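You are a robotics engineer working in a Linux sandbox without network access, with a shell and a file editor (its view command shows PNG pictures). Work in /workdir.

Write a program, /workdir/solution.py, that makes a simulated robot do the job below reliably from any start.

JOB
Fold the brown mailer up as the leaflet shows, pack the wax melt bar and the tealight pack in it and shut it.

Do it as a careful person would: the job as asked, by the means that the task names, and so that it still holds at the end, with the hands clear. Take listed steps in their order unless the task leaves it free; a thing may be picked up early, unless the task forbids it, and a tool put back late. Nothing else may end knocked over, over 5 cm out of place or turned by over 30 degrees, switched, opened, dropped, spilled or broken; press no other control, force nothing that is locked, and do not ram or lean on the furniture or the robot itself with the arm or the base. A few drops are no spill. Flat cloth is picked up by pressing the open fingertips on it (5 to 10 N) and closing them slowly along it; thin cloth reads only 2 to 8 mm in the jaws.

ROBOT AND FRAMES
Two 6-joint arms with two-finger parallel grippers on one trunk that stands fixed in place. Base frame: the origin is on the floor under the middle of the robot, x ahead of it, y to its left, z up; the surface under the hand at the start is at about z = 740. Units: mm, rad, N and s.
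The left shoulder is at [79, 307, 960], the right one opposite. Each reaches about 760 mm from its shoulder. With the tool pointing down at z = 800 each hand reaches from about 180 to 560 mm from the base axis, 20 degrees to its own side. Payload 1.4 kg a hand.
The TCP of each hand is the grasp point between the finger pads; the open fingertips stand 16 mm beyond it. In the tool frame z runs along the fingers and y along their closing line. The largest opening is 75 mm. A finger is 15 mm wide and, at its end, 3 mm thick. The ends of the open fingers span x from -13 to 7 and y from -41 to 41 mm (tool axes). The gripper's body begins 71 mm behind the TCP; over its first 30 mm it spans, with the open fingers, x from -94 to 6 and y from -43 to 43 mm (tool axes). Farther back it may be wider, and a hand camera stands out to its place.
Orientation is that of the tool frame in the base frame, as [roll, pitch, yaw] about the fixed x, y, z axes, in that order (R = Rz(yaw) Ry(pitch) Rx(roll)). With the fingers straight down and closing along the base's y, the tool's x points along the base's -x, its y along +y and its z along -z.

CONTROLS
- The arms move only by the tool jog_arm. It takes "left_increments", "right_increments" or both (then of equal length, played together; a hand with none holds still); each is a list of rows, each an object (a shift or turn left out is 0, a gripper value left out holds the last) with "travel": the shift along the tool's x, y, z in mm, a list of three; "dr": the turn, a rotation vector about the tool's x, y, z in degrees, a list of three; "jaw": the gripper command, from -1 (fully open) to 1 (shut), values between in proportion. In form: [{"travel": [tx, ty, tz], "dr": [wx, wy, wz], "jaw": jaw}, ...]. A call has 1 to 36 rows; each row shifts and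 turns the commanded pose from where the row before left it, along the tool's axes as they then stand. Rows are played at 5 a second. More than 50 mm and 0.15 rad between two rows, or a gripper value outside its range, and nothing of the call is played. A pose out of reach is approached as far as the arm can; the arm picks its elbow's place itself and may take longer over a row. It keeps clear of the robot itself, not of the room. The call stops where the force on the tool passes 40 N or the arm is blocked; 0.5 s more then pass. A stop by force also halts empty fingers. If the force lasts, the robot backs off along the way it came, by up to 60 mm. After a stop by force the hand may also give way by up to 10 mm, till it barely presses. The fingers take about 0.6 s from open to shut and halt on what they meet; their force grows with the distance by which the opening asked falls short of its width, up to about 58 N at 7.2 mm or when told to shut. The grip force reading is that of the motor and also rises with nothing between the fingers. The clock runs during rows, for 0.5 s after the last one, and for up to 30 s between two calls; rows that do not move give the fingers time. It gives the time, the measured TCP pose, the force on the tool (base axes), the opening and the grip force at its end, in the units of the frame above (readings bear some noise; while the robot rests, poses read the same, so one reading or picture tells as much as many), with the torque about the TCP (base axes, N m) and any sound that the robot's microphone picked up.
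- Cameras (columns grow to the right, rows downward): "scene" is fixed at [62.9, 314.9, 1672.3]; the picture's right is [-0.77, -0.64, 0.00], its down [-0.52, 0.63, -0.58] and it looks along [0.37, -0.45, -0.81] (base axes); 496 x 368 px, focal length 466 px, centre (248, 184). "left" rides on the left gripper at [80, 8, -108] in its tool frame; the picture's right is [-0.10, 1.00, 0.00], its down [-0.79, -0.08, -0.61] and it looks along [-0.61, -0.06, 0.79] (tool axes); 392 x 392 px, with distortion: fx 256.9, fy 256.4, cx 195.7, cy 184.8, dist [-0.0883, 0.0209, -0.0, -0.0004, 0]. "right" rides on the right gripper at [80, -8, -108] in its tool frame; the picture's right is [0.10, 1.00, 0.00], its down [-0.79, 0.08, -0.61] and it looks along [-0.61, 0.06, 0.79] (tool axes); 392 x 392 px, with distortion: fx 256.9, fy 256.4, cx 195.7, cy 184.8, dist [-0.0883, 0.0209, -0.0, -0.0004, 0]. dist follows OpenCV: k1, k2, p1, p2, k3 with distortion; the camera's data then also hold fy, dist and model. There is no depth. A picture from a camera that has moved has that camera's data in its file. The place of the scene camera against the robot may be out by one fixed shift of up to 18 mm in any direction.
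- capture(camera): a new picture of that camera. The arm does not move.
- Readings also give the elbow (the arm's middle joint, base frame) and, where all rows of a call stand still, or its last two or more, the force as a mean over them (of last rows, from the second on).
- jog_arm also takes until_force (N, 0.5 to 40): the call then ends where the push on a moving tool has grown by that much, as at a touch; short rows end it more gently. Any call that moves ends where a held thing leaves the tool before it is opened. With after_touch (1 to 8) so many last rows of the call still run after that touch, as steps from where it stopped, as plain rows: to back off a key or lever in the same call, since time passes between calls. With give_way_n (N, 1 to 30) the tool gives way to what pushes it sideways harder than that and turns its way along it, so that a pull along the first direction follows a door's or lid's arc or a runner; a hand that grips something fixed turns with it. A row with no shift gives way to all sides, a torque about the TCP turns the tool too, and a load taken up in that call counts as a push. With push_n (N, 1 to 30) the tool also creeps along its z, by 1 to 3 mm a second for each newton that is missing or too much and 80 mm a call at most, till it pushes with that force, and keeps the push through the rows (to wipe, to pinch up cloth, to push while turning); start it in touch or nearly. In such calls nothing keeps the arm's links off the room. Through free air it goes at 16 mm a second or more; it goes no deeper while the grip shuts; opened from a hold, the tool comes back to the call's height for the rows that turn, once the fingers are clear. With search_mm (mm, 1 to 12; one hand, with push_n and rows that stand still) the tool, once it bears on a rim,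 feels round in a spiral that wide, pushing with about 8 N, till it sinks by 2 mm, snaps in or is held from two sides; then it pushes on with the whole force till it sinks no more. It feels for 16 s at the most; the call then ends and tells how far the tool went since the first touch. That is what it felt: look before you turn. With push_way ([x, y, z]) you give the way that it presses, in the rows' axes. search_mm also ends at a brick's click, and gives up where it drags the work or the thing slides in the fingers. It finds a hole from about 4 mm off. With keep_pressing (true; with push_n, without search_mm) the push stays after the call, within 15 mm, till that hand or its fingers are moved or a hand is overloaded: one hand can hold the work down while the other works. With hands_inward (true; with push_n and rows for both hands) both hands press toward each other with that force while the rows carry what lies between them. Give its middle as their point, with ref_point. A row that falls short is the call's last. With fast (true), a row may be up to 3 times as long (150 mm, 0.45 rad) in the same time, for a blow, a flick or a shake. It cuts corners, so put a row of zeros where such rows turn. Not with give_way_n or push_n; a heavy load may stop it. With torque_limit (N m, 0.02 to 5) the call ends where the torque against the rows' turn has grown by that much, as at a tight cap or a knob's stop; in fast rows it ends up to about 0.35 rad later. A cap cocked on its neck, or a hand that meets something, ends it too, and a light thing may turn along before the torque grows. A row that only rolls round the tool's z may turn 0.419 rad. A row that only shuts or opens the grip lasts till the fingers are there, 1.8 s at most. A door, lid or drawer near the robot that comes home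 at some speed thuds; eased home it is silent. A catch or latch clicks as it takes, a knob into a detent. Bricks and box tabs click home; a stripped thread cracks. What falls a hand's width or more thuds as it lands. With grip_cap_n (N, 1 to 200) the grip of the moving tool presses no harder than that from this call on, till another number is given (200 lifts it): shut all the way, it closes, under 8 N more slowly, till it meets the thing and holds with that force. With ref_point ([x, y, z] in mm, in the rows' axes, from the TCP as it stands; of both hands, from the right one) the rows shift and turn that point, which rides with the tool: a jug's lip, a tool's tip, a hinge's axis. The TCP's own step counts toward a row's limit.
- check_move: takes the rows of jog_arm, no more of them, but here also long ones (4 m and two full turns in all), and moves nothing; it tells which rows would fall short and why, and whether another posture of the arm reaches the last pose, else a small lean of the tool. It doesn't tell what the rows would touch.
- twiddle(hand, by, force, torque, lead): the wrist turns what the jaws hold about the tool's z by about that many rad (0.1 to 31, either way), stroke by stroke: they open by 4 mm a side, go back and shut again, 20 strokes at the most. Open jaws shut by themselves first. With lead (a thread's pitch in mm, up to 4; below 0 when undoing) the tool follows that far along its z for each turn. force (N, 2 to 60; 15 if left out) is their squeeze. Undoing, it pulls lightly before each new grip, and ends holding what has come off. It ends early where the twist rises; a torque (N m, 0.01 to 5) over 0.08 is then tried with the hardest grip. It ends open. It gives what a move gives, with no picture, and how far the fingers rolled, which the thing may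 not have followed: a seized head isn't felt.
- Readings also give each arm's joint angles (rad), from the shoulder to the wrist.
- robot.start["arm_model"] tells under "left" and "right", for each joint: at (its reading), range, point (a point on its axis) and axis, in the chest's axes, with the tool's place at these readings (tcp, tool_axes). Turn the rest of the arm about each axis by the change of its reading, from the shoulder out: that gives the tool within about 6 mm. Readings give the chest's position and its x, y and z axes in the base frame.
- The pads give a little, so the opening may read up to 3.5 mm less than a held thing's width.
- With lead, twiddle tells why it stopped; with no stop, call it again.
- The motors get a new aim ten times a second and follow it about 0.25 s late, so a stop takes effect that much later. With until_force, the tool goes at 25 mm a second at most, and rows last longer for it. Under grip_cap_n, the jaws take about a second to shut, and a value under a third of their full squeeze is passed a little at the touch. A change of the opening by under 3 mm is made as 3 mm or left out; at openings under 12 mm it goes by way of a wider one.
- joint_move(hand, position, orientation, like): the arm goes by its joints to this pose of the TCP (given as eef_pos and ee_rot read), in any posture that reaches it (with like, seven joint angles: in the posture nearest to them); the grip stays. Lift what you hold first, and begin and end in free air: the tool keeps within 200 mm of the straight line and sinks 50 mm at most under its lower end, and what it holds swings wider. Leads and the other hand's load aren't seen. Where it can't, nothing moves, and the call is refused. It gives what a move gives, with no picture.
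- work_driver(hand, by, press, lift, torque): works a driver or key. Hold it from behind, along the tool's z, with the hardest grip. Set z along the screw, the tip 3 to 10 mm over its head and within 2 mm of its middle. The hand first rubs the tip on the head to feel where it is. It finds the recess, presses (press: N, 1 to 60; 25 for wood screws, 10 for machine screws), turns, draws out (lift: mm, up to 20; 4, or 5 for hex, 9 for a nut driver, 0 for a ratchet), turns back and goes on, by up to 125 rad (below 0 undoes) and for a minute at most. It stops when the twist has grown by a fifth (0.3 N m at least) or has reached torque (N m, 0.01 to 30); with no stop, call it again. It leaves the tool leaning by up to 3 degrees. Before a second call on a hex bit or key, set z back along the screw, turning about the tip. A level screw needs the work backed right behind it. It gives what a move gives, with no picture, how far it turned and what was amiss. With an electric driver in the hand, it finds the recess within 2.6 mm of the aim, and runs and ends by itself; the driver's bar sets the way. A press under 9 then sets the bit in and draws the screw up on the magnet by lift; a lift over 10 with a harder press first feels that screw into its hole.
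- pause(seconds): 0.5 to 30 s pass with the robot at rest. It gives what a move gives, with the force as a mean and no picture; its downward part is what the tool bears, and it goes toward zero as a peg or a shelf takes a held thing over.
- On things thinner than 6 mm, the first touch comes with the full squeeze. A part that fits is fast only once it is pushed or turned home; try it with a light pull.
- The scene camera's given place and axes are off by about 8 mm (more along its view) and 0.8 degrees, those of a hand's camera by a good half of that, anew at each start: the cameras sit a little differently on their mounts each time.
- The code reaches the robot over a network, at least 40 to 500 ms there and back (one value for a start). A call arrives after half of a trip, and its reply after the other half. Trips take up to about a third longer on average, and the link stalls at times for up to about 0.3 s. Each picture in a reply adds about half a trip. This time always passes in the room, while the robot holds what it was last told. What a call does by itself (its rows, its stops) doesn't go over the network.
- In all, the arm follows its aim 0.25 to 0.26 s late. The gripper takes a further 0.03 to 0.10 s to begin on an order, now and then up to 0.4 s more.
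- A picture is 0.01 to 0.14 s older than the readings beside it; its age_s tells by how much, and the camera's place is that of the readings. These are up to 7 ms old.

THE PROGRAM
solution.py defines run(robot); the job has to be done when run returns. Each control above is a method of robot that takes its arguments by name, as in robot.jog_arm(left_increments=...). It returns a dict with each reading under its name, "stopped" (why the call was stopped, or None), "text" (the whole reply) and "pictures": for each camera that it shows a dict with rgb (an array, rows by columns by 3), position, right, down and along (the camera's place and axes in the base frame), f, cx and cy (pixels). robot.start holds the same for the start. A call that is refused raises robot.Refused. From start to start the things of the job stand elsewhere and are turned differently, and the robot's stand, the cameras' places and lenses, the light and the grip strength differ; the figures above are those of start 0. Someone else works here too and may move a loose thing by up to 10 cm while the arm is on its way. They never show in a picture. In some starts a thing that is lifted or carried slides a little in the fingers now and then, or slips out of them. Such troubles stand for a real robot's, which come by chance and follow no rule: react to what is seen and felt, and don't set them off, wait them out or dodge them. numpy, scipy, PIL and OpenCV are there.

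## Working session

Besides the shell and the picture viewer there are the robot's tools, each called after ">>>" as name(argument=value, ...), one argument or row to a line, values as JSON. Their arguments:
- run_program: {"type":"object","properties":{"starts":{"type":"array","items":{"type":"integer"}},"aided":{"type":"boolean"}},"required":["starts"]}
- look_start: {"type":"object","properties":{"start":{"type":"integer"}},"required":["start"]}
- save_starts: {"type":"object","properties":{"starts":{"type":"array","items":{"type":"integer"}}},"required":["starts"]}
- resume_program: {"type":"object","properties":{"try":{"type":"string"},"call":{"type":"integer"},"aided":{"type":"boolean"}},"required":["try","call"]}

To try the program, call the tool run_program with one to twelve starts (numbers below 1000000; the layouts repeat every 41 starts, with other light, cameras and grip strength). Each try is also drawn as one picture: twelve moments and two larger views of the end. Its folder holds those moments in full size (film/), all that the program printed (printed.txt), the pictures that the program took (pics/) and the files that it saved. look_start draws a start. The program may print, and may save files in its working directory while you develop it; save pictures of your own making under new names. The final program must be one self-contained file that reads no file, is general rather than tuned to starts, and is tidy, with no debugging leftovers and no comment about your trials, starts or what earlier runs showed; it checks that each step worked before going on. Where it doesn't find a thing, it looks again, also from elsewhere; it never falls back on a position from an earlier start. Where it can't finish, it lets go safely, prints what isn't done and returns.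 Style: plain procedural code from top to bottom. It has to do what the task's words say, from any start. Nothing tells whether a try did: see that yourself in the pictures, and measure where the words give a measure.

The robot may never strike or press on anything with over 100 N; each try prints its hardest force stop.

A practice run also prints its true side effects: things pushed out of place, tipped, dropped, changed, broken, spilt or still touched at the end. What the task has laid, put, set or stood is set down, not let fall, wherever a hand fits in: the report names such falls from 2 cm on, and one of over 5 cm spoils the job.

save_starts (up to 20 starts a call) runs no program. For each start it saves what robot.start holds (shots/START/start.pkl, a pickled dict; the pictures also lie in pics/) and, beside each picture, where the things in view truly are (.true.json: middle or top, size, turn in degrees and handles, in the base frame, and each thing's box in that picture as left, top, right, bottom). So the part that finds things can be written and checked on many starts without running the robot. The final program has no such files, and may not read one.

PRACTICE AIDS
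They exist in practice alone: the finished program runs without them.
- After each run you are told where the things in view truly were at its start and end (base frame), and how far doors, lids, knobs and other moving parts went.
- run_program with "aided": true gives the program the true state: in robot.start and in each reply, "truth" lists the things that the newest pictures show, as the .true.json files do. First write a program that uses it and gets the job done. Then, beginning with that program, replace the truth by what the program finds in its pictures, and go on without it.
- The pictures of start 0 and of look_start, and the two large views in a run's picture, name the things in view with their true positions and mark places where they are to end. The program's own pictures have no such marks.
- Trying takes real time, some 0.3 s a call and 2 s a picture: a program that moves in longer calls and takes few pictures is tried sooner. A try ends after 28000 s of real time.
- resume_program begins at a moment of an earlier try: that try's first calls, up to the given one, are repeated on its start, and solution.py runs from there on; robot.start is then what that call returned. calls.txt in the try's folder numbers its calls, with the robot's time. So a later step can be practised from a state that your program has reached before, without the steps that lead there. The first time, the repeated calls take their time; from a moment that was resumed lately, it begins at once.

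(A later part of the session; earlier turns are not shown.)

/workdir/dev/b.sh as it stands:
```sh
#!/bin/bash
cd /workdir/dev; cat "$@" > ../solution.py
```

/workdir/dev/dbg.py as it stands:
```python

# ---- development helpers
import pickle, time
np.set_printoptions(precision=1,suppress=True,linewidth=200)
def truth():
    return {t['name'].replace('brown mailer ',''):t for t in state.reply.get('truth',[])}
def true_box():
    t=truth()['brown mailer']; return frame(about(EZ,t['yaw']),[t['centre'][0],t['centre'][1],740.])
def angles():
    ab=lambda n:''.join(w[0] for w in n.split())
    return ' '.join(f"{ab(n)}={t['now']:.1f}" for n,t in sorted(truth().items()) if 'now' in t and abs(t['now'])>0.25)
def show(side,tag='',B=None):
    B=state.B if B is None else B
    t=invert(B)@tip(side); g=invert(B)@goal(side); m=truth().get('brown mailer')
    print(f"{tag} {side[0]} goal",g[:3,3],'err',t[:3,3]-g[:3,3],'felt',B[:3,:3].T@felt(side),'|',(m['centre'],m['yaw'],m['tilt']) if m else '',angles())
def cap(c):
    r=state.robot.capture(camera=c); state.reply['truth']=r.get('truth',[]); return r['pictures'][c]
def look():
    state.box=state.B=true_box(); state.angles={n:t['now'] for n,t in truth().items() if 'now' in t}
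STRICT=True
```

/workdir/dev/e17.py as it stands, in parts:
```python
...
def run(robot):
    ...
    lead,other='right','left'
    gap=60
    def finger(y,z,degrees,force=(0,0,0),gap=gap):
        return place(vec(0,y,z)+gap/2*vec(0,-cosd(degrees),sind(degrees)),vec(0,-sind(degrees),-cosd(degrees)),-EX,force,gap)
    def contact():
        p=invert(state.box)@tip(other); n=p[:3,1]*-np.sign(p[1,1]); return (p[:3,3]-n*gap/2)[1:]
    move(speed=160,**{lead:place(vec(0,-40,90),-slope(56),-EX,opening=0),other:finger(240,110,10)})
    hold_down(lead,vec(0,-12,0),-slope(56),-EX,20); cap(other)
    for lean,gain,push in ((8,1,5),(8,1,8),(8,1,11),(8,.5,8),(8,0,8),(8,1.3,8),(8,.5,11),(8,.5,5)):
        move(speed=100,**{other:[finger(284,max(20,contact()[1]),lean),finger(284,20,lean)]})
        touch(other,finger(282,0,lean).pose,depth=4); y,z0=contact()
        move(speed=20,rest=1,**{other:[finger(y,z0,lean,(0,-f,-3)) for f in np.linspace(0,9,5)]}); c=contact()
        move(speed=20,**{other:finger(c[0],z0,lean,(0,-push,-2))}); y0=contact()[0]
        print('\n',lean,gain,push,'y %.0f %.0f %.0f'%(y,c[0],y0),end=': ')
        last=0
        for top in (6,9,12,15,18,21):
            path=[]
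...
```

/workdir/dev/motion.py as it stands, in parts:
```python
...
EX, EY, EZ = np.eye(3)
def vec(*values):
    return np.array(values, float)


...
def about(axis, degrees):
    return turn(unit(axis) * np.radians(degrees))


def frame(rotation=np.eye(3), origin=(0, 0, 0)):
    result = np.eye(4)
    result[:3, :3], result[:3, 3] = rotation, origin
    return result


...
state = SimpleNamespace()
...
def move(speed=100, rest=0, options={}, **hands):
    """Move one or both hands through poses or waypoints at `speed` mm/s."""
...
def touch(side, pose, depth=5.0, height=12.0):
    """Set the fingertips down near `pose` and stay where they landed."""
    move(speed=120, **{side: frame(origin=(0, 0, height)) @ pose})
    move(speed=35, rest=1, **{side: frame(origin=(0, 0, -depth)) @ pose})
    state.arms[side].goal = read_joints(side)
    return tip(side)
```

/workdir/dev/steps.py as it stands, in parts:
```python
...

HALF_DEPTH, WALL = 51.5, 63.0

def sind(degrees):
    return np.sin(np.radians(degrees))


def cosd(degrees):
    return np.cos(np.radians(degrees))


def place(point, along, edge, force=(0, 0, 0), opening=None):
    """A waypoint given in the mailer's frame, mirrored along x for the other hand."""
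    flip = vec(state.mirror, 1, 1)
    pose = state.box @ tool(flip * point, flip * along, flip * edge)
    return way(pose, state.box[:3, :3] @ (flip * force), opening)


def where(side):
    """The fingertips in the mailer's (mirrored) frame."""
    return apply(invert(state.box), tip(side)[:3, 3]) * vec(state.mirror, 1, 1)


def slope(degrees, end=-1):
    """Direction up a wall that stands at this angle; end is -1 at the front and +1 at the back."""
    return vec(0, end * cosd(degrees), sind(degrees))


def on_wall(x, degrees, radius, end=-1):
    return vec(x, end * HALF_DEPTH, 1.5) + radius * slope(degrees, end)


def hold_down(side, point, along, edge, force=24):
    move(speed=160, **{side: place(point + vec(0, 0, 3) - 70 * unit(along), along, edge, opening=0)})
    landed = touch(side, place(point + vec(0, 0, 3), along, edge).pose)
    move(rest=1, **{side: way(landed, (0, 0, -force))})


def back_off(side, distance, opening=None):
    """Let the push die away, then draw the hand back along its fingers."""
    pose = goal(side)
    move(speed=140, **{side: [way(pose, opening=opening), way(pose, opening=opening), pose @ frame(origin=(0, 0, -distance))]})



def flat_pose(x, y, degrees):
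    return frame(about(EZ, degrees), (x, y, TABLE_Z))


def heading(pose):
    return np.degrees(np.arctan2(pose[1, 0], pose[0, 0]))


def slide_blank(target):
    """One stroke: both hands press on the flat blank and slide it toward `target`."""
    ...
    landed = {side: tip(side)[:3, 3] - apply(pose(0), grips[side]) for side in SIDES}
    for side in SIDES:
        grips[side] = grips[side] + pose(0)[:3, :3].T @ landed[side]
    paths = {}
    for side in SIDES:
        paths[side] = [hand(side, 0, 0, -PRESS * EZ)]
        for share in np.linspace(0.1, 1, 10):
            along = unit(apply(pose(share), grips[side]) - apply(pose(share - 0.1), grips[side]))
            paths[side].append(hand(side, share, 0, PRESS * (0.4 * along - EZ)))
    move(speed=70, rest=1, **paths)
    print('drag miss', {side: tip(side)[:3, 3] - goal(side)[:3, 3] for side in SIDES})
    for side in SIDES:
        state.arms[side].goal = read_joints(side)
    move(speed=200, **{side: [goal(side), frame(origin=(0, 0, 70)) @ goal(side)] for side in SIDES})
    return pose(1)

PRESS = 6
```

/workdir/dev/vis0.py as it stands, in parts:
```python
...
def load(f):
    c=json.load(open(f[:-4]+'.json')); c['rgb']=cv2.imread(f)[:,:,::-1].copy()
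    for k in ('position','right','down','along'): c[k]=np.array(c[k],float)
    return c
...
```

>>> run_program(
  starts=[9],
  aided=true,
)

```text
start 9: the program crashed; ended at 44 s after 23 calls; force stops 0; side effects: order box is still touched; order box lid is still touched; picture: runs/029_start9/film.png
truly, at the start (base frame, mm): brown mailer middle [360.0, -29.0, 741.0], turned -89.0 degrees; wax melt bar middle [401.0, 260.0, 749.0], turned -82.0 degrees; brown mailer inside top [364.0, -29.0, 743.0], turned -89.0 degrees; tealight pack middle [421.0, -362.0, 749.0], turned -75.0 degrees; brown mailer left front ear middle [277.0, 77.0, 741.0], turned to -0.0 degrees (shut 90.0, open 0.0); brown mailer front wall middle [277.0, -30.0, 741.0], turned to 0.0 degrees (shut 90.0, open 0.0); brown mailer left outer wall middle [359.0, 91.0, 741.0], turned to -0.0 degrees (shut 90.0, open 0.0); brown mailer left wall top middle [358.0, 126.0, 741.0], turned to -0.0 degrees (shut 90.0, open 0.0); brown mailer left inner wall middle [358.0, 159.0, 741.0], turned to -0.0 degrees (shut 90.0, open 0.0); brown mailer left back ear middle [440.0, 79.0, 741.0], turned to 0.0 degrees (shut 90.0, open 0.0); brown mailer right front ear middle [280.0, -138.0, 741.0], turned to -0.0 degrees (shut 90.0, open 0.0); brown mailer back wall middle [443.0, -28.0, 741.0], turned to -0.0 degrees (shut 90.0, open 0.0); brown mailer right outer wall middle [362.0, -149.0, 741.0], turned to -0.0 degrees (shut 90.0, open 0.0); brown mailer left lid wing middle [523.0, 73.0, 741.0], turned to 0.0 degrees (shut 90.0, open 0.0); brown mailer right wall top middle [362.0, -184.0, 741.0], turned to -0.0 degrees (shut 90.0, open 0.0); brown mailer right back ear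 middle [443.0, -136.0, 741.0], turned to 0.0 degrees (shut 90.0, open 0.0)
truly, at the end (base frame, mm): brown mailer middle [317.0, -93.0, 742.0], turned -54.0 degrees; wax melt bar middle [401.0, 260.0, 749.0], turned -82.0 degrees; brown mailer inside top [320.0, -90.0, 743.0], turned -54.0 degrees; tealight pack middle [421.0, -362.0, 749.0], turned -75.0 degrees; brown mailer left lid wing middle [392.0, 85.0, 742.0], turned to 0.1 degrees (shut 90.0, open 0.0); brown mailer lid middle [450.0, 4.0, 741.0], turned to 0.0 degrees (shut 90.0, open 0.0); brown mailer front wall middle [250.0, -141.0, 742.0], turned to 0.0 degrees (shut 90.0, open 0.0); brown mailer right front ear middle [314.0, -228.0, 742.0], turned to 0.0 degrees (shut 90.0, open 0.0); brown mailer right outer wall middle [388.0, -190.0, 742.0], turned to 0.0 degrees (shut 90.0, open 0.0); brown mailer left back ear middle [320.0, 42.0, 742.0], turned to 0.0 degrees (shut 90.0, open 0.0); brown mailer back wall middle [385.0, -44.0, 742.0], turned to -0.0 degrees (shut 90.0, open 0.0); brown mailer tuck flap middle [513.0, 49.0, 742.0], turned to 0.0 degrees (shut 90.0, open 0.0); brown mailer right wall top middle [408.0, -218.0, 742.0], turned to 0.1 degrees (shut 90.0, open 0.0); brown mailer right back ear middle [446.0, -132.0, 742.0], turned to 0.0 degrees (shut 90.0, open 0.0); brown mailer right inner wall middle [428.0, -245.0, 742.0], turned to 0.0 degrees (shut 90.0, open 0.0); brown mailer right lid wing middle [509.0, -77.0, 742.0], turned to 0.0 degrees (shut 90.0, open 0.0)
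truly, parts that move: brown mailer left front ear turns from 90 (shut) to 0 (open) degrees: -0 at the start, -0 to -0 on the way, 0 at the end; brown mailer front wall turns from 90 (shut) to 0 (open) degrees: 0 at the start, 0 to 0 on the way, 0 at the end; brown mailer left outer wall turns from 90 (shut) to 0 (open) degrees: -0 at the start, -0 to -0 on the way, 0 at the end; brown mailer left wall top turns from 90 (shut) to 0 (open) degrees: -0 at the start, -0 to -0 on the way, 0 at the end; brown mailer left inner wall turns from 90 (shut) to 0 (open) degrees: -0 at the start, -0 to -0 on the way, 0 at the end; brown mailer left back ear turns from 90 (shut) to 0 (open) degrees: 0 at the start, 0 to 0 on the way, 0 at the end; brown mailer right front ear turns from 90 (shut) to 0 (open) degrees: -0 at the start, -0 to -0 on the way, 0 at the end; brown mailer back wall turns from 90 (shut) to 0 (open) degrees: -0 at the start, -0 to -0 on the way, -0 at the end
drag miss {'left': array([-12.7,  -7.3,   0.5]), 'right': array([ 34.8, -12.6,   2.3])}
want [ 368.9 -108.8] -44 got [324. -83.] -71
drag miss {'left': array([-16.2,   2.5,  -1. ]), 'right': array([36.3, -3.6,  4.6])}
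want [ 376.2 -114.8] -36 got [307. -77.] -64
drag miss {'left': array([  8.3, -18.9,   1.1]), 'right': array([34.7, -8.9,  3.4])}
want [ 379.2 -116.9] -32 got [329. -85.] -60
drag miss {'left': array([-11.8,  -2.3,  -0.5]), 'right': array([36.6, -7.4,  4.3])}
want [ 381. -118.] -30 got [317. -93.] -54
STOP right hand out of reach, approached as far as the arm can: row 1 (row 1: the arm would meet the robot's body; short by 4.0 mm and 0.017 rad)
Traceback (most recent call last):
  File "solution.py", line 385, in run
    p=slide_blank(target); cap('left'); look(); print('want',p[:2,3],round(heading(p)),'got',state.box[:2,3],round(heading(state.box)))
  File "solution.py", line 368, in slide_blank
    move(speed=70, rest=1, **paths)
    ~~~~^^^^^^^^^^^^^^^^^^^^^^^^^^^
  File "solution.py", line 217, in move
    return play({side: part + [part[-1]] * rest for side, part in rows.items()}, **options)
  File "solution.py", line 194, in play
    if STRICT: raise Trouble(fault)
               ^^^^^^^^^^^^^^^^^^^^
<run_path>.Trouble: right hand out of reach, approached as far as the arm can: row 1 (row 1: the arm would meet the robot's body; short by 4.0 mm and 0.017 rad)
```

```bash
cd /workdir/dev; python3 - <<'E'
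s=open('steps.py').read()
s=s.replace("PRESS * ((0.4 + 0.5 * min(1, 3 * share)) * along - EZ)","PRESS * (0.4 * along - EZ)").replace("PRESS = 6","PRESS = 10")
open('steps.py','w').write(s)
s=open('e17.py').read()
s=s.replace("((8,1,5),(8,1,8),(8,1,11),(8,.5,8),(8,0,8),(8,1.3,8),(8,.5,11),(8,.5,5))","((8,1,5),(8,1,9),(8,.4,5),(8,.4,9),(8,0,5),(8,0,9),(8,-.3,7),(8,1.4,7))").replace('-EX,20)','-EX,18)')
open('e17.py','w').write(s)
E
./b.sh motion.py dbg.py steps.py e17.py
```

```text
(no output)
```

>>> run_program(
  starts=[9],
  aided=true,
)

```text
start 9: the program ran to its end; ended at 88 s after 52 calls; force stops 0; side effects: order box is still touched; picture: runs/030_start9/film.png
truly, at the start (base frame, mm): brown mailer middle [360.0, -29.0, 741.0], turned -89.0 degrees; wax melt bar middle [401.0, 260.0, 749.0], turned -82.0 degrees; brown mailer inside top [364.0, -29.0, 743.0], turned -89.0 degrees; tealight pack middle [421.0, -362.0, 749.0], turned -75.0 degrees; brown mailer left front ear middle [277.0, 77.0, 741.0], turned to -0.0 degrees (shut 90.0, open 0.0); brown mailer front wall middle [277.0, -30.0, 741.0], turned to 0.0 degrees (shut 90.0, open 0.0); brown mailer left outer wall middle [359.0, 91.0, 741.0], turned to -0.0 degrees (shut 90.0, open 0.0); brown mailer left wall top middle [358.0, 126.0, 741.0], turned to -0.0 degrees (shut 90.0, open 0.0); brown mailer left inner wall middle [358.0, 159.0, 741.0], turned to -0.0 degrees (shut 90.0, open 0.0); brown mailer left back ear middle [440.0, 79.0, 741.0], turned to 0.0 degrees (shut 90.0, open 0.0); brown mailer right front ear middle [280.0, -138.0, 741.0], turned to -0.0 degrees (shut 90.0, open 0.0); brown mailer back wall middle [443.0, -28.0, 741.0], turned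 to -0.0 degrees (shut 90.0, open 0.0); brown mailer right outer wall middle [362.0, -149.0, 741.0], turned to -0.0 degrees (shut 90.0, open 0.0); brown mailer left lid wing middle [523.0, 73.0, 741.0], turned to 0.0 degrees (shut 90.0, open 0.0); brown mailer right wall top middle [362.0, -184.0, 741.0], turned to -0.0 degrees (shut 90.0, open 0.0); brown mailer right back ear middle [443.0, -136.0, 741.0], turned to 0.0 degrees (shut 90.0, open 0.0)
truly, at the end (base frame, mm): brown mailer middle [394.0, -120.0, 741.0], turned -12.0 degrees; wax melt bar middle [401.0, 260.0, 749.0], turned -82.0 degrees; brown mailer inside top [395.0, -116.0, 743.0], turned -12.0 degrees; tealight pack middle [421.0, -362.0, 749.0], turned -75.0 degrees; brown mailer front wall middle [377.0, -201.0, 742.0], turned to 0.0 degrees (shut 90.0, open 0.0); brown mailer back wall middle [411.0, -39.0, 745.0], turned to 6.3 degrees (shut 90.0, open 0.0); brown mailer right outer wall middle [512.0, -144.0, 742.0], turned to 0.0 degrees (shut 90.0, open 0.0); brown mailer right front ear middle [483.0, -222.0, 742.0], turned to 0.0 degrees (shut 90.0, open 0.0); brown mailer left outer wall middle [276.0, -96.0, 741.0], turned to 0.0 degrees (shut 90.0, open 0.0); brown mailer left front ear middle [272.0, -178.0, 742.0], turned to 0.1 degrees (shut 90.0, open 0.0); brown mailer right back ear middle [516.0, -62.0, 745.0], turned to 0.1 degrees (shut 90.0, open 0.0); brown mailer tuck flap middle [443.0, 116.0, 759.0], turned to 0.9 degrees (shut 90.0, open 0.0); brown mailer left back ear middle [305.0, -19.0, 745.0], turned to 0.1 degrees (shut 90.0, open 0.0); brown mailer right wall top middle [546.0, -151.0, 742.0], turned to 0.1 degrees (shut 90.0, open 0.0); brown mailer left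 wall top middle [242.0, -89.0, 742.0], turned to 0.0 degrees (shut 90.0, open 0.0); brown mailer lid middle [427.0, 40.0, 752.0], turned to -1.9 degrees (shut 90.0, open 0.0)
truly, parts that move: brown mailer left front ear turns from 90 (shut) to 0 (open) degrees: -0 at the start, -0 to 0.1 on the way, 0.1 at the end; brown mailer front wall turns from 90 (shut) to 0 (open) degrees: 0 at the start, 0 to 0.1 on the way, 0 at the end; brown mailer left outer wall turns from 90 (shut) to 0 (open) degrees: -0 at the start, -0 to -0 on the way, 0 at the end; brown mailer left wall top turns from 90 (shut) to 0 (open) degrees: -0 at the start, -0 to -0 on the way, 0 at the end; brown mailer left inner wall turns from 90 (shut) to 0 (open) degrees: -0 at the start, -0 to -0 on the way, -0 at the end; brown mailer left back ear turns from 90 (shut) to 0 (open) degrees: 0 at the start, 0 to 0.1 on the way, 0.1 at the end; brown mailer right front ear turns from 90 (shut) to 0 (open) degrees: -0 at the start, -0 to -0 on the way, 0 at the end; brown mailer back wall turns from 90 (shut) to 0 (open) degrees: -0 at the start, -0 to 28.8 on the way, 6.3 at the end
drag miss {'left': array([6.9, 1.8, 0.4]), 'right': array([-19.2,  -2.6,  -0.6])}
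want [ 368.9 -108.8] -44 got [358. -82.] -63
drag miss {'left': array([ 3.1,  1.4, -0.9]), 'right': array([-17.8,  -4. ,  -0.9])}
want [ 379.7 -117.2] -32 got [ 363. -104.] -45
drag miss {'left': array([7.5, 5.1, 0.1]), 'right': array([-24.7,  -5.1,  -0.6])}
want [ 411. -126.] 0 got [ 382. -115.] -22
drag miss {'left': array([ 8.1,  1.7, -0.4]), 'right': array([-17.5,  -3.3,  -0.6])}
want [ 411. -126.] 0 got [ 393. -121.] -13
drag miss {'left': array([10.5, -0.3, -0.1]), 'right': array([-15.1,  -1. ,  -0.3])}
want [ 411. -126.] 0 got [ 393. -122.] -12

 8 1 5 y 281 268 268: 40 62 2 bw=8 l=10 tf=4 -> [272.1   1.9] 
 8 1 9 y 282 278 267: 43 74 102 118 129 138 bw=29 l=13 tf=5 -> [271.   21.5] bw=6 l=-2 tf=1
```

```bash
cd /workdir/dev; python3 - <<'E'
s=open('steps.py').read()
s=s.replace("PRESS = 10","PRESS = 6")
s+='''

def lift_lid_edge(side):
    """Push on the tuck flap's edge with one open finger and carry it up until the back crease keeps a bend."""
    gap, lean, push = 60, 8, 9
    lengths = vec(WALL, LID, FLAP)

    def finger(y, z, degrees, force=(0, 0, 0)):
        return place(vec(0, y, z) + gap / 2 * slope(degrees), -slope(90 - degrees, 1), -EX, force, gap)

    def contact():
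        return (where(side) - gap / 2 * slope(lean))[1:]

    edge = HALF_DEPTH + lengths.sum()
    move(speed=160, **{side: [finger(edge + 11, 90, lean), finger(edge + 11, 20, lean)]})
    touch(side, finger(edge + 10, 0, lean).pose, depth=4)
    y, z = contact()
    move(speed=20, rest=1, **{side: [finger(y, z, lean, (0, -force, -3)) for force in np.linspace(0, push, 5)]})
    move(speed=20, **{side: finger(contact()[0], z, lean, (0, -push, -2))})
    y, path = contact()[0] - lengths.sum(), []
    for root in np.arange(1.5, 21.1, 1.5):
        bends = np.cumsum([root, 1.15 * root, 0.4 * min(root, 16)])
        force = -push * slope(bends[2], 1) + (0.8 + root / 12) * slope(bends[2] + 90, 1)
        path.append(finger(y + lengths @ cosd(bends), z + lengths @ sind(bends), lean + bends[2], force))
    move(speed=60, **{side: path})
    say('lifted')
    move(speed=150, **{side: [finger(245, 150, 55), finger(300, 110, 55)]})


def raise_back_wall(side, peak=118):
    def finger(radius, degrees, force=0.0):
        return place(on_wall(0, degrees, radius, 1), -slope(35, 1), -EX, force * slope(degrees + 90, 1), 0)

    move(speed=120, **{side: [finger(250, 12), finger(240, 0.5)]})
    move(speed=50, **{side: finger(208, 0.5)})
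    say('under')
    move(speed=90, **{side: [finger(203, a, 1.5) for a in (12, 24, 36, 48, 58)]})
    say('arc')
    move(speed=70, **{side: [finger(165, 66, 2), finger(125, 72, 3), finger(85, 78, 5), finger(54, 84, 8)]})
    say('low'); cap('scene')
    for a in (95, 105, peak - 5):
        move(speed=40, **{side: finger(54, a, 10)}); show(side, a)
    move(speed=80, **{side: [finger(54, 85), finger(110, 40)]})


def front_pinch(degrees, radius, x=0, lean=0, force=(0, 0, 0), opening=None):
    along = -cosd(lean) * slope(degrees) + sind(lean) * EX
    return place(on_wall(x, degrees, radius), along, -EX, force, opening)


def fold_front_wall(side, other):
    box, back, tilt = state.box, state.angles["back wall"], 32

    def flap_pinch(radius, opening):
        return place(on_wall(0, back, radius, 1), -slope(back, 1), -EX, opening=opening)

    def tilted(degrees):
        return box @ frame(origin=(0, HALF_DEPTH, 0)) @ frame(about(EX, -degrees)) @ frame(origin=(0, -HALF_DEPTH, 0))

    move(speed=160, **{other: [place(vec(0, 170, 230), -slope(60, 1), -EX, opening=60), flap_pinch(255, 60)],
                       side: place(vec(0, -150, 130), -slope(tilt), -EX, opening=45)})
    move(speed=80, **{other: flap_pinch(192, 60)})
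    move(rest=3, **{other: flap_pinch(192, 0)})
    print('flap', state.reply[other + '_opening']); say('')
    path = []
    for a in np.linspace(0, tilt, 5)[1:]:
        state.box = tilted(a)
        path.append(flap_pinch(192, 0))
    move(speed=80, **{other: path, side: front_pinch(0, 95, 30, opening=45)})
    say('tilted'); cap(side)
    move(speed=80, **{side: front_pinch(0, 25, 30)})
    move(rest=3, **{side: front_pinch(0, 25, 30, opening=0)})
    print('front', state.reply[side + '_opening']); say('')
    move(speed=120, **{other: [flap_pinch(192, 50), flap_pinch(192, 50), flap_pinch(192, 50), flap_pinch(255, 50)]})
    state.box = box
    move(speed=160, **{other: place(vec(0, 260, 230), -slope(60, 1), -EX)})
    move(speed=50, **{side: [front_pinch(40, 25, 30, force=(0, 0, -5)), front_pinch(60, 25, 30, force=(0, 0, -9))]})
    say(60)
    for a in (80, 100, 110, 120):
        move(speed=50, **{side: front_pinch(a, 25, 30, force=(0, 0, -10))}); show(side, a)
    cap('scene')
    move(speed=50, **{side: front_pinch(92, 25, 30)}); say('back')
'''
s=s.replace("HALF_DEPTH, WALL = 51.5, 63.0","HALF_DEPTH, WALL, LID, FLAP = 51.5, 63.0, 99.6, 58.0")
open('steps.py','w').write(s)
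E
cat > main.py <<'E'
def s_drag():
    look(); w,t=SEEN['wax melt bar'],SEEN['tealight pack']
    target=flat_pose(np.clip((w['centre'][0]+t['centre'][0])/2,360,430),(w['centre'][1]+t['centre'][1])/2-75,5)
    for k in range(5):
        if abs(heading(state.box))<10 and np.linalg.norm(state.box[:2,3]-target[:2,3])<20: break
        p=slide_blank(target); cap('left'); look(); print('want',p[:2,3],round(heading(p)),'got',state.box[:2,3],round(heading(state.box)))
def s_lift():
    move(speed=160,right=place(vec(0,-40,90),-slope(56),-EX,opening=0))
    hold_down('right',vec(0,-6,0),-slope(56),-EX,18); cap('left'); look()
    for k in range(3):
        lift_lid_edge('left'); say('set')
        if SEEN['back wall']['now']>3: break
def s_back():
    raise_back_wall('left'); back_off('right',100); cap('scene'); look(); say('back wall')
def s_front():
    fold_front_wall('right','left'); cap('left'); cap('scene')
STEPS=[s_drag,s_lift,s_back,s_front]
def run(robot):
    name=begin(robot); names=[s.__name__[2:] for s in STEPS]
    for s in STEPS[names.index(name) if name else 0:]:
        mark(s.__name__[2:]); s()
    mark('end')
E
python3 - <<'E'
import pickle,types
m=pickle.load(open('/workdir/runs/030_start9/marks.pkl','rb')); x=list(pickle.loads(m['A'])); x[0]='lift'; m['lift']=pickle.dumps(tuple(x)); pickle.dump(m,open('/workdir/runs/030_start9/marks.pkl','wb'))
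E
./b.sh -r 030 lift motion.py dbg.py steps.py main.py
```

```text
resume 030_start9 call 25
```

>>> resume_program(
  try="030_start9",
  call=25,
  aided=true,
)

```text
start 9: the program ran to its end; ended at 139 s after 49 calls; force stops 0; side effects: order box front is still touched; picture: runs/031_start9/film.png
truly, at the start (base frame, mm): brown mailer middle [360.0, -29.0, 741.0], turned -89.0 degrees; wax melt bar middle [401.0, 260.0, 749.0], turned -82.0 degrees; brown mailer inside top [364.0, -29.0, 743.0], turned -89.0 degrees; tealight pack middle [421.0, -362.0, 749.0], turned -75.0 degrees; brown mailer left front ear middle [277.0, 77.0, 741.0], turned to -0.0 degrees (shut 90.0, open 0.0); brown mailer front wall middle [277.0, -30.0, 741.0], turned to 0.0 degrees (shut 90.0, open 0.0); brown mailer left outer wall middle [359.0, 91.0, 741.0], turned to -0.0 degrees (shut 90.0, open 0.0); brown mailer left wall top middle [358.0, 126.0, 741.0], turned to -0.0 degrees (shut 90.0, open 0.0); brown mailer left inner wall middle [358.0, 159.0, 741.0], turned to -0.0 degrees (shut 90.0, open 0.0); brown mailer left back ear middle [440.0, 79.0, 741.0], turned to 0.0 degrees (shut 90.0, open 0.0); brown mailer right front ear middle [280.0, -138.0, 741.0], turned to -0.0 degrees (shut 90.0, open 0.0); brown mailer back wall middle [443.0, -28.0, 741.0], turned to -0.0 degrees (shut 90.0, open 0.0); brown mailer right outer wall middle [362.0, -149.0, 741.0], turned to -0.0 degrees (shut 90.0, open 0.0); brown mailer left lid wing middle [523.0, 73.0, 741.0], turned to 0.0 degrees (shut 90.0, open 0.0); brown mailer right wall top middle [362.0, -184.0, 741.0], turned to -0.0 degrees (shut 90.0, open 0.0); brown mailer right back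 ear middle [443.0, -136.0, 741.0], turned to 0.0 degrees (shut 90.0, open 0.0)
truly, at the end (base frame, mm): brown mailer middle [426.0, -126.0, 746.0], turned -12.0 degrees; wax melt bar middle [401.0, 260.0, 749.0], turned -82.0 degrees; brown mailer inside top [427.0, -122.0, 748.0], turned -12.0 degrees; tealight pack middle [421.0, -362.0, 749.0], turned -75.0 degrees; brown mailer front wall middle [417.0, -175.0, 779.0], turned to 91.2 degrees (shut 90.0, open 0.0); brown mailer left front ear middle [312.0, -153.0, 782.0], turned to 0.1 degrees (shut 90.0, open 0.0); brown mailer right front ear middle [522.0, -197.0, 775.0], turned to 1.0 degrees (shut 90.0, open 0.0); brown mailer back wall middle [442.0, -56.0, 769.0], turned to 51.4 degrees (shut 90.0, open 0.0); brown mailer left outer wall middle [309.0, -101.0, 751.0], turned to 0.1 degrees (shut 90.0, open 0.0); brown mailer right outer wall middle [544.0, -151.0, 743.0], turned to 2.0 degrees (shut 90.0, open 0.0); brown mailer tuck flap middle [467.0, 44.0, 890.0], turned to 1.4 degrees (shut 90.0, open 0.0); brown mailer left back ear middle [336.0, -35.0, 771.0], turned to 0.1 degrees (shut 90.0, open 0.0); brown mailer right back ear middle [547.0, -79.0, 764.0], turned to 0.9 degrees (shut 90.0, open 0.0); brown mailer left wall top middle [275.0, -94.0, 752.0], turned to -0.1 degrees (shut 90.0, open 0.0); brown mailer right wall top middle [578.0, -158.0, 743.0], turned to 1.2 degrees (shut 90.0, open 0.0); brown mailer lid middle [455.0, -4.0, 830.0], turned to 0.2 degrees (shut 90.0, open 0.0)
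truly, parts that move: brown mailer left front ear turns from 90 (shut) to 0 (open) degrees: -0 at the start, -0 to 0.1 on the way, 0.1 at the end; brown mailer front wall turns from 90 (shut) to 0 (open) degrees: 0 at the start, 0 to 119.7 on the way, 91.2 at the end; brown mailer left outer wall turns from 90 (shut) to 0 (open) degrees: -0 at the start, -0.1 to 0.1 on the way, 0.1 at the end; brown mailer left wall top turns from 90 (shut) to 0 (open) degrees: -0 at the start, -0.1 to -0 on the way, -0.1 at the end; brown mailer left inner wall turns from 90 (shut) to 0 (open) degrees: -0 at the start, -0.1 to -0 on the way, -0.1 at the end; brown mailer left back ear turns from 90 (shut) to 0 (open) degrees: 0 at the start, 0 to 0.1 on the way, 0.1 at the end; brown mailer right front ear turns from 90 (shut) to 0 (open) degrees: -0 at the start, -0 to 1.3 on the way, 1 at the end; brown mailer back wall turns from 90 (shut) to 0 (open) degrees: -0 at the start, -0 to 120.5 on the way, 51.4 at the end
lifted [394 -121 741 y-12 t0] 
set [394 -121 741 y-12 t0] 
lifted [394 -120 741 y-12 t0] bw=28 l=14 tf=5
set [394 -120 741 y-12 t0] bw=6 l=-2 tf=1
under [394 -120 741 y-12 t0] bw=6 l=-2 tf=1
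arc [394 -120 741 y-12 t0] bw=50 l=11 tf=3
low [394 -120 741 y-12 t0] bw=94 l=4 tf=1
95 l goal [-0.  46.8 55.3] err [ -6.2 -26.4  19.2] felt [ 0.3 -3.7 -1.9] [394 -120 741 y-12 t0] bw=106 l=4 tf=1
105 l goal [-0.  37.5 53.7] err [ -6.4 -23.9  13.5] felt [ 0.4 -4.  -3.1] [394 -120 741 y-12 t0] bw=113 l=4 tf=1
113 l goal [-0.  30.4 51.2] err [ -6.7 -24.9  10.7] felt [ 0.  -2.5 -3.5] [394 -120 741 y-12 t0] bw=120 l=2 tf=1
back wall [394 -120 741 y-12 t0] bw=57 l=1 tf=1
flap 2.2
 [409 -148 754 y-6 t6] bw=49 l=3 rbe=1 rfe=1 tf=8
tilted [417 -119 781 y-9 t29] bw=49 l=1 rbe=1 rfe=1 row=3 tf=3
front 2.2
 [416 -119 777 y-10 t27] bw=49 fw=7 rbe=1? rfe=1 row=2 rt=1 tf=2
60 [417 -131 743 y-6 t1] bw=51 fw=61 rbe=1 rfe=1 row=1 rt=1 tf=1
80 r goal [ 30.  -55.8  26.1] err [ 1.2 -0.  -6. ] felt [-1.  -0.7 -7.7] [420 -127 745 y-8 t2] bw=51 fw=81 rbe=1 rfe=1 row=2 rt=1 tf=1
100 r goal [ 30.  -47.2  26.1] err [ 1.1  2.  -7.4] felt [-1.  -0.6 -6.3] [425 -122 744 y-12 t2] bw=51 fw=101 rbe=1 rfe=1 row=2 rt=1 tf=1
110 r goal [ 30.  -42.9  25. ] err [ 4.9  4.9 -9.1] felt [-1.1 -0.5 -6.1] [432 -119 742 y-13 t1] bw=51 fw=110 rbe=1 rfe=1 row=1 rt=1 tf=1
120 r goal [ 30.  -39.   23.2] err [ 5.3  5.4 -9.3] felt [-0.8 -0.3 -6.2] [434 -117 741 y-14 t0] bw=51 fw=120 rbe=1 rfe=1 rt=1 tf=1
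back [426 -126 747 y-12 t3] bw=51 fw=91 rbe=1 rfe=1 row=2 rt=1 tf=1
```

View /workdir/runs/031_start9/film.png

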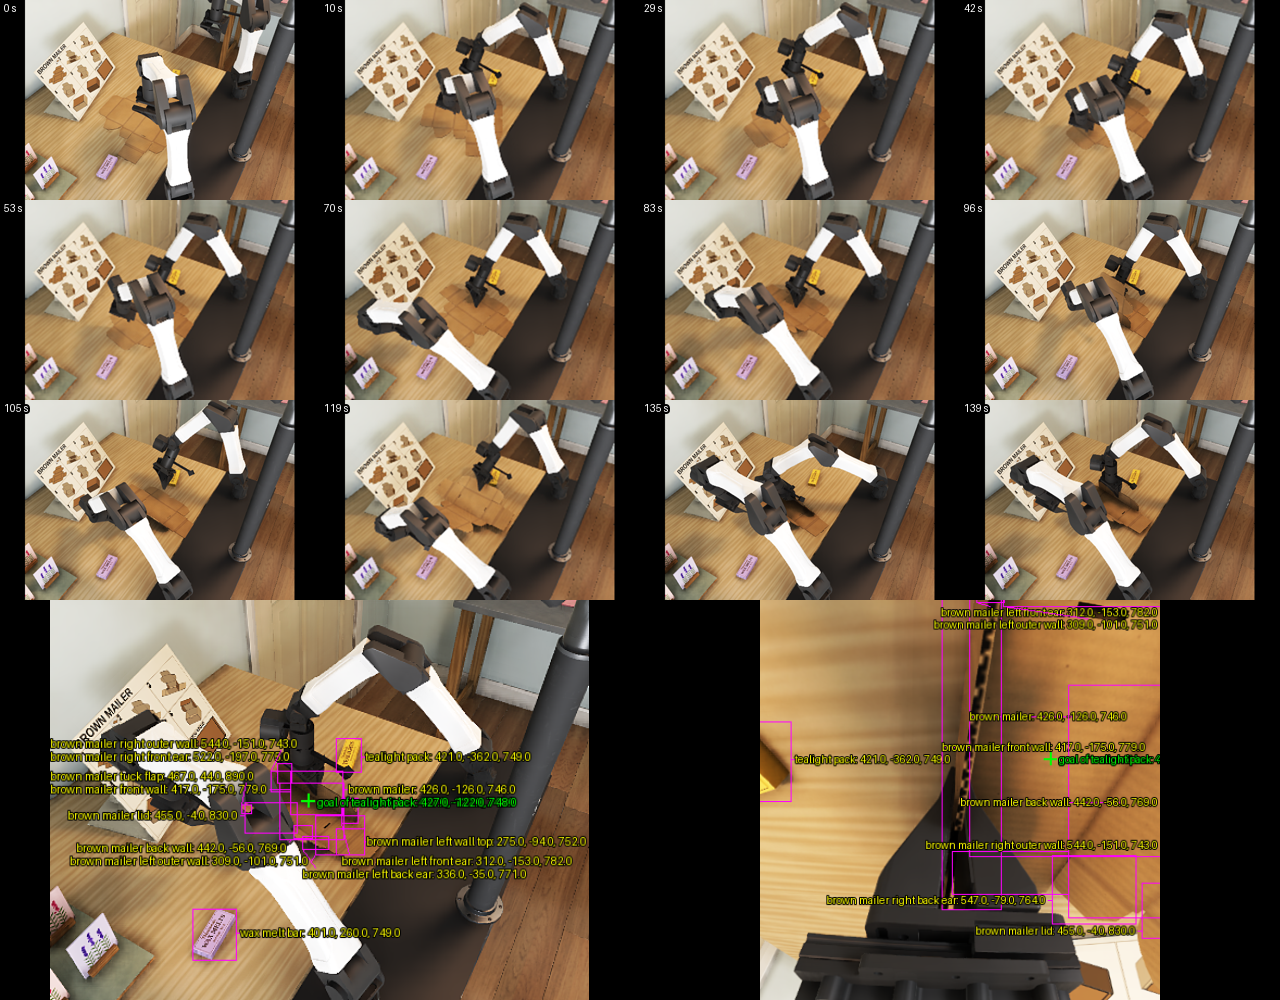

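```bash
cd /workdir/dev; python3 - <<'E'
s=open('steps.py').read()
s=s.replace("[finger(165, 66, 2), finger(125, 72, 3), finger(85, 78, 5), finger(54, 84, 8)]","[finger(165, 66, 1.5), finger(125, 72, 2), finger(85, 78, 3), finger(54, 84, 4)]")
s=s.replace("finger(54, a, 10)","finger(54, a, 5)")
s=s.replace("    move(speed=80, **{side: [finger(54, 85), finger(110, 40)]})\n","""    for a in (100,85,70): move(speed=40, **{side: finger(54, a)}); show(side,a)
    move(speed=80, **{side: finger(110, 40)}); say('away')
    state.robot.pause(seconds=5); say('5s')
""")
open('steps.py','w').write(s)
s=open('main.py').read()
s=s.replace("STEPS=[s_drag,s_lift,s_back,s_front]","STEPS=[s_drag,s_lift,s_back]")
open('main.py','w').write(s)
E
./b.sh -r 031 back motion.py dbg.py steps.py main.py
```

```text
resume 031_start9 call 45
```

>>> resume_program(
  try="031_start9",
  call=45,
  aided=true,
)

```text
start 9: the program ran to its end; ended at 114 s after 15 calls; force stops 0; side effects: none; picture: runs/032_start9/film.png
truly, at the start (base frame, mm): brown mailer middle [360.0, -29.0, 741.0], turned -89.0 degrees; wax melt bar middle [401.0, 260.0, 749.0], turned -82.0 degrees; brown mailer inside top [364.0, -29.0, 743.0], turned -89.0 degrees; tealight pack middle [421.0, -362.0, 749.0], turned -75.0 degrees; brown mailer left front ear middle [277.0, 77.0, 741.0], turned to -0.0 degrees (shut 90.0, open 0.0); brown mailer front wall middle [277.0, -30.0, 741.0], turned to 0.0 degrees (shut 90.0, open 0.0); brown mailer left outer wall middle [359.0, 91.0, 741.0], turned to -0.0 degrees (shut 90.0, open 0.0); brown mailer left wall top middle [358.0, 126.0, 741.0], turned to -0.0 degrees (shut 90.0, open 0.0); brown mailer left inner wall middle [358.0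, 159.0, 741.0], turned to -0.0 degrees (shut 90.0, open 0.0); brown mailer left back ear middle [440.0, 79.0, 741.0], turned to 0.0 degrees (shut 90.0, open 0.0); brown mailer right front ear middle [280.0, -138.0, 741.0], turned to -0.0 degrees (shut 90.0, open 0.0); brown mailer back wall middle [443.0, -28.0, 741.0], turned to -0.0 degrees (shut 90.0, open 0.0); brown mailer right outer wall middle [362.0, -149.0, 741.0], turned to -0.0 degrees (shut 90.0, open 0.0); brown mailer left lid wing middle [523.0, 73.0, 741.0], turned to 0.0 degrees (shut 90.0, open 0.0); brown mailer right wall top middle [362.0, -184.0, 741.0], turned to -0.0 degrees (shut 90.0, open 0.0); brown mailer right back ear middle [443.0, -136.0, 741.0], turned to 0.0 degrees (shut 90.0, open 0.0)
truly, at the end (base frame, mm): brown mailer middle [394.0, -120.0, 741.0], turned -12.0 degrees; wax melt bar middle [401.0, 260.0, 749.0], turned -82.0 degrees; brown mailer inside top [394.0, -116.0, 743.0], turned -12.0 degrees; tealight pack middle [421.0, -362.0, 749.0], turned -75.0 degrees; brown mailer lid middle [418.0, 0.0, 829.0], turned to 0.8 degrees (shut 90.0, open 0.0); brown mailer tuck flap middle [428.0, 47.0, 891.0], turned to 1.3 degrees (shut 90.0, open 0.0); brown mailer front wall middle [377.0, -201.0, 742.0], turned to 0.0 degrees (shut 90.0, open 0.0); brown mailer back wall middle [408.0, -50.0, 766.0], turned to 50.7 degrees (shut 90.0, open 0.0); brown mailer right lid wing middle [516.0, -21.0, 829.0], turned to 0.1 degrees (shut 90.0, open 0.0); brown mailer left lid wing middle [320.0, 20.0, 829.0], turned to 0.1 degrees (shut 90.0, open 0.0); brown mailer right front ear middle [483.0, -222.0, 742.0], turned to 0.0 degrees (shut 90.0, open 0.0); brown mailer left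 front ear middle [272.0, -178.0, 742.0], turned to 0.1 degrees (shut 90.0, open 0.0); brown mailer right back ear middle [513.0, -73.0, 765.0], turned to 0.1 degrees (shut 90.0, open 0.0); brown mailer left back ear middle [303.0, -29.0, 765.0], turned to 0.1 degrees (shut 90.0, open 0.0); brown mailer right outer wall middle [511.0, -144.0, 742.0], turned to 0.0 degrees (shut 90.0, open 0.0); brown mailer left outer wall middle [276.0, -96.0, 742.0], turned to 0.0 degrees (shut 90.0, open 0.0)
truly, parts that move: brown mailer left front ear turns from 90 (shut) to 0 (open) degrees: -0 at the start, -0 to 0.1 on the way, 0.1 at the end; brown mailer front wall turns from 90 (shut) to 0 (open) degrees: 0 at the start, 0 to 0 on the way, 0 at the end; brown mailer left outer wall turns from 90 (shut) to 0 (open) degrees: -0 at the start, -0 to -0 on the way, 0 at the end; brown mailer left wall top turns from 90 (shut) to 0 (open) degrees: -0 at the start, -0 to -0 on the way, 0 at the end; brown mailer left inner wall turns from 90 (shut) to 0 (open) degrees: -0 at the start, -0 to -0 on the way, -0 at the end; brown mailer left back ear turns from 90 (shut) to 0 (open) degrees: 0 at the start, 0 to 0.1 on the way, 0.1 at the end; brown mailer right front ear turns from 90 (shut) to 0 (open) degrees: -0 at the start, -0 to -0 on the way, 0 at the end; brown mailer back wall turns from 90 (shut) to 0 (open) degrees: -0 at the start, -0 to 111.2 on the way, 50.7 at the end
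under [394 -120 741 y-12 t0] bw=6 l=-2 tf=1
arc [394 -120 741 y-12 t0] bw=50 l=12 tf=3
low [394 -120 741 y-12 t0] bw=85 l=3 tf=1
95 l goal [-0.  46.8 55.3] err [ -1.5 -10.5  10.3] felt [ 0.6 -4.2 -1.9] [394 -120 741 y-12 t0] bw=97 l=3 tf=1
105 l goal [-0.  37.5 53.7] err [-0.9 -8.6  6.5] felt [ 1.  -4.9 -2.6] [394 -120 741 y-12 t0] bw=104 l=2 tf=1
113 l goal [-0.  30.4 51.2] err [ 0.3 -8.8  4.9] felt [ 0.3 -3.8 -2.6] [394 -120 741 y-12 t0] bw=111 l=2 tf=1
100 l goal [-0.  42.1 54.7] err [-1.6  7.1 -7.6] felt [-0.8  0.2  0.5] [394 -120 741 y-12 t0] bw=87 l=1 tf=1
85 l goal [-0.  56.2 55.3] err [-1.4  4.6 -9.2] felt [-0.7  1.2  1.8] [394 -120 741 y-12 t0] bw=77 l=1 tf=1
70 l goal [-0.  70.  52.2] err [-1.3  4.2 -9.5] felt [-1.1  1.7  2.4] [394 -120 741 y-12 t0] bw=63 l=1 tf=1
away [394 -120 741 y-12 t0] bw=51 l=1 tf=1
5s [394 -120 741 y-12 t0] bw=51 l=1 tf=1
back wall [394 -120 741 y-12 t0] bw=51 l=1 tf=1
```

```bash
cd /workdir/dev; python3 - <<'E'
s=open('steps.py').read()
a=s.index("    say('low')"); b=s.index("def front_pinch")
s=s[:a]+"""    move(speed=40, **{side: [finger(54, a, 5) for a in (95, 105, peak)]}); show(side, 'peak')
    move(speed=60, **{side: [finger(54, 85), finger(56, 60), finger(110, 35)]})


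"""+s[b:]
s=s.replace("    say('under')\n","").replace("    say('arc')\n","")
s=s.replace("""    for a in (80, 100, 110, 120):
        move(speed=50, **{side: front_pinch(a, 25, 30, force=(0, 0, -10))}); show(side, a)
    cap('scene')
    move(speed=50, **{side: front_pinch(92, 25, 30)}); say('back')
""","""    move(speed=50, **{side: [front_pinch(a, 25, 30, force=(0, 0, -10)) for a in (80, 100, 110, 120)]}); show(side, 'peak')
    move(speed=50, **{side: [front_pinch(100, 25, 30, force=(0, 0, -5)), front_pinch(80, 25, 30)]})
    back_off(side, 60, opening=50); say('rest')
""").replace("    say(60)\n","").replace("print('flap', state.reply[other + '_opening']); say('')","say('flap')").replace("print('front', state.reply[side + '_opening']); say('')","say('front')")
open('steps.py','w').write(s)
s=open('main.py').read()
s=s.replace("STEPS=[s_drag,s_lift,s_back]","STEPS=[s_drag,s_lift,s_back,s_front]").replace("; print('want',p[:2,3],round(heading(p)),'got',state.box[:2,3],round(heading(state.box)))","")
open('main.py','w').write(s)
E
sed -i "/print('drag miss'/d" steps.py
./b.sh motion.py dbg.py steps.py main.py
```

```text
(no output)
```

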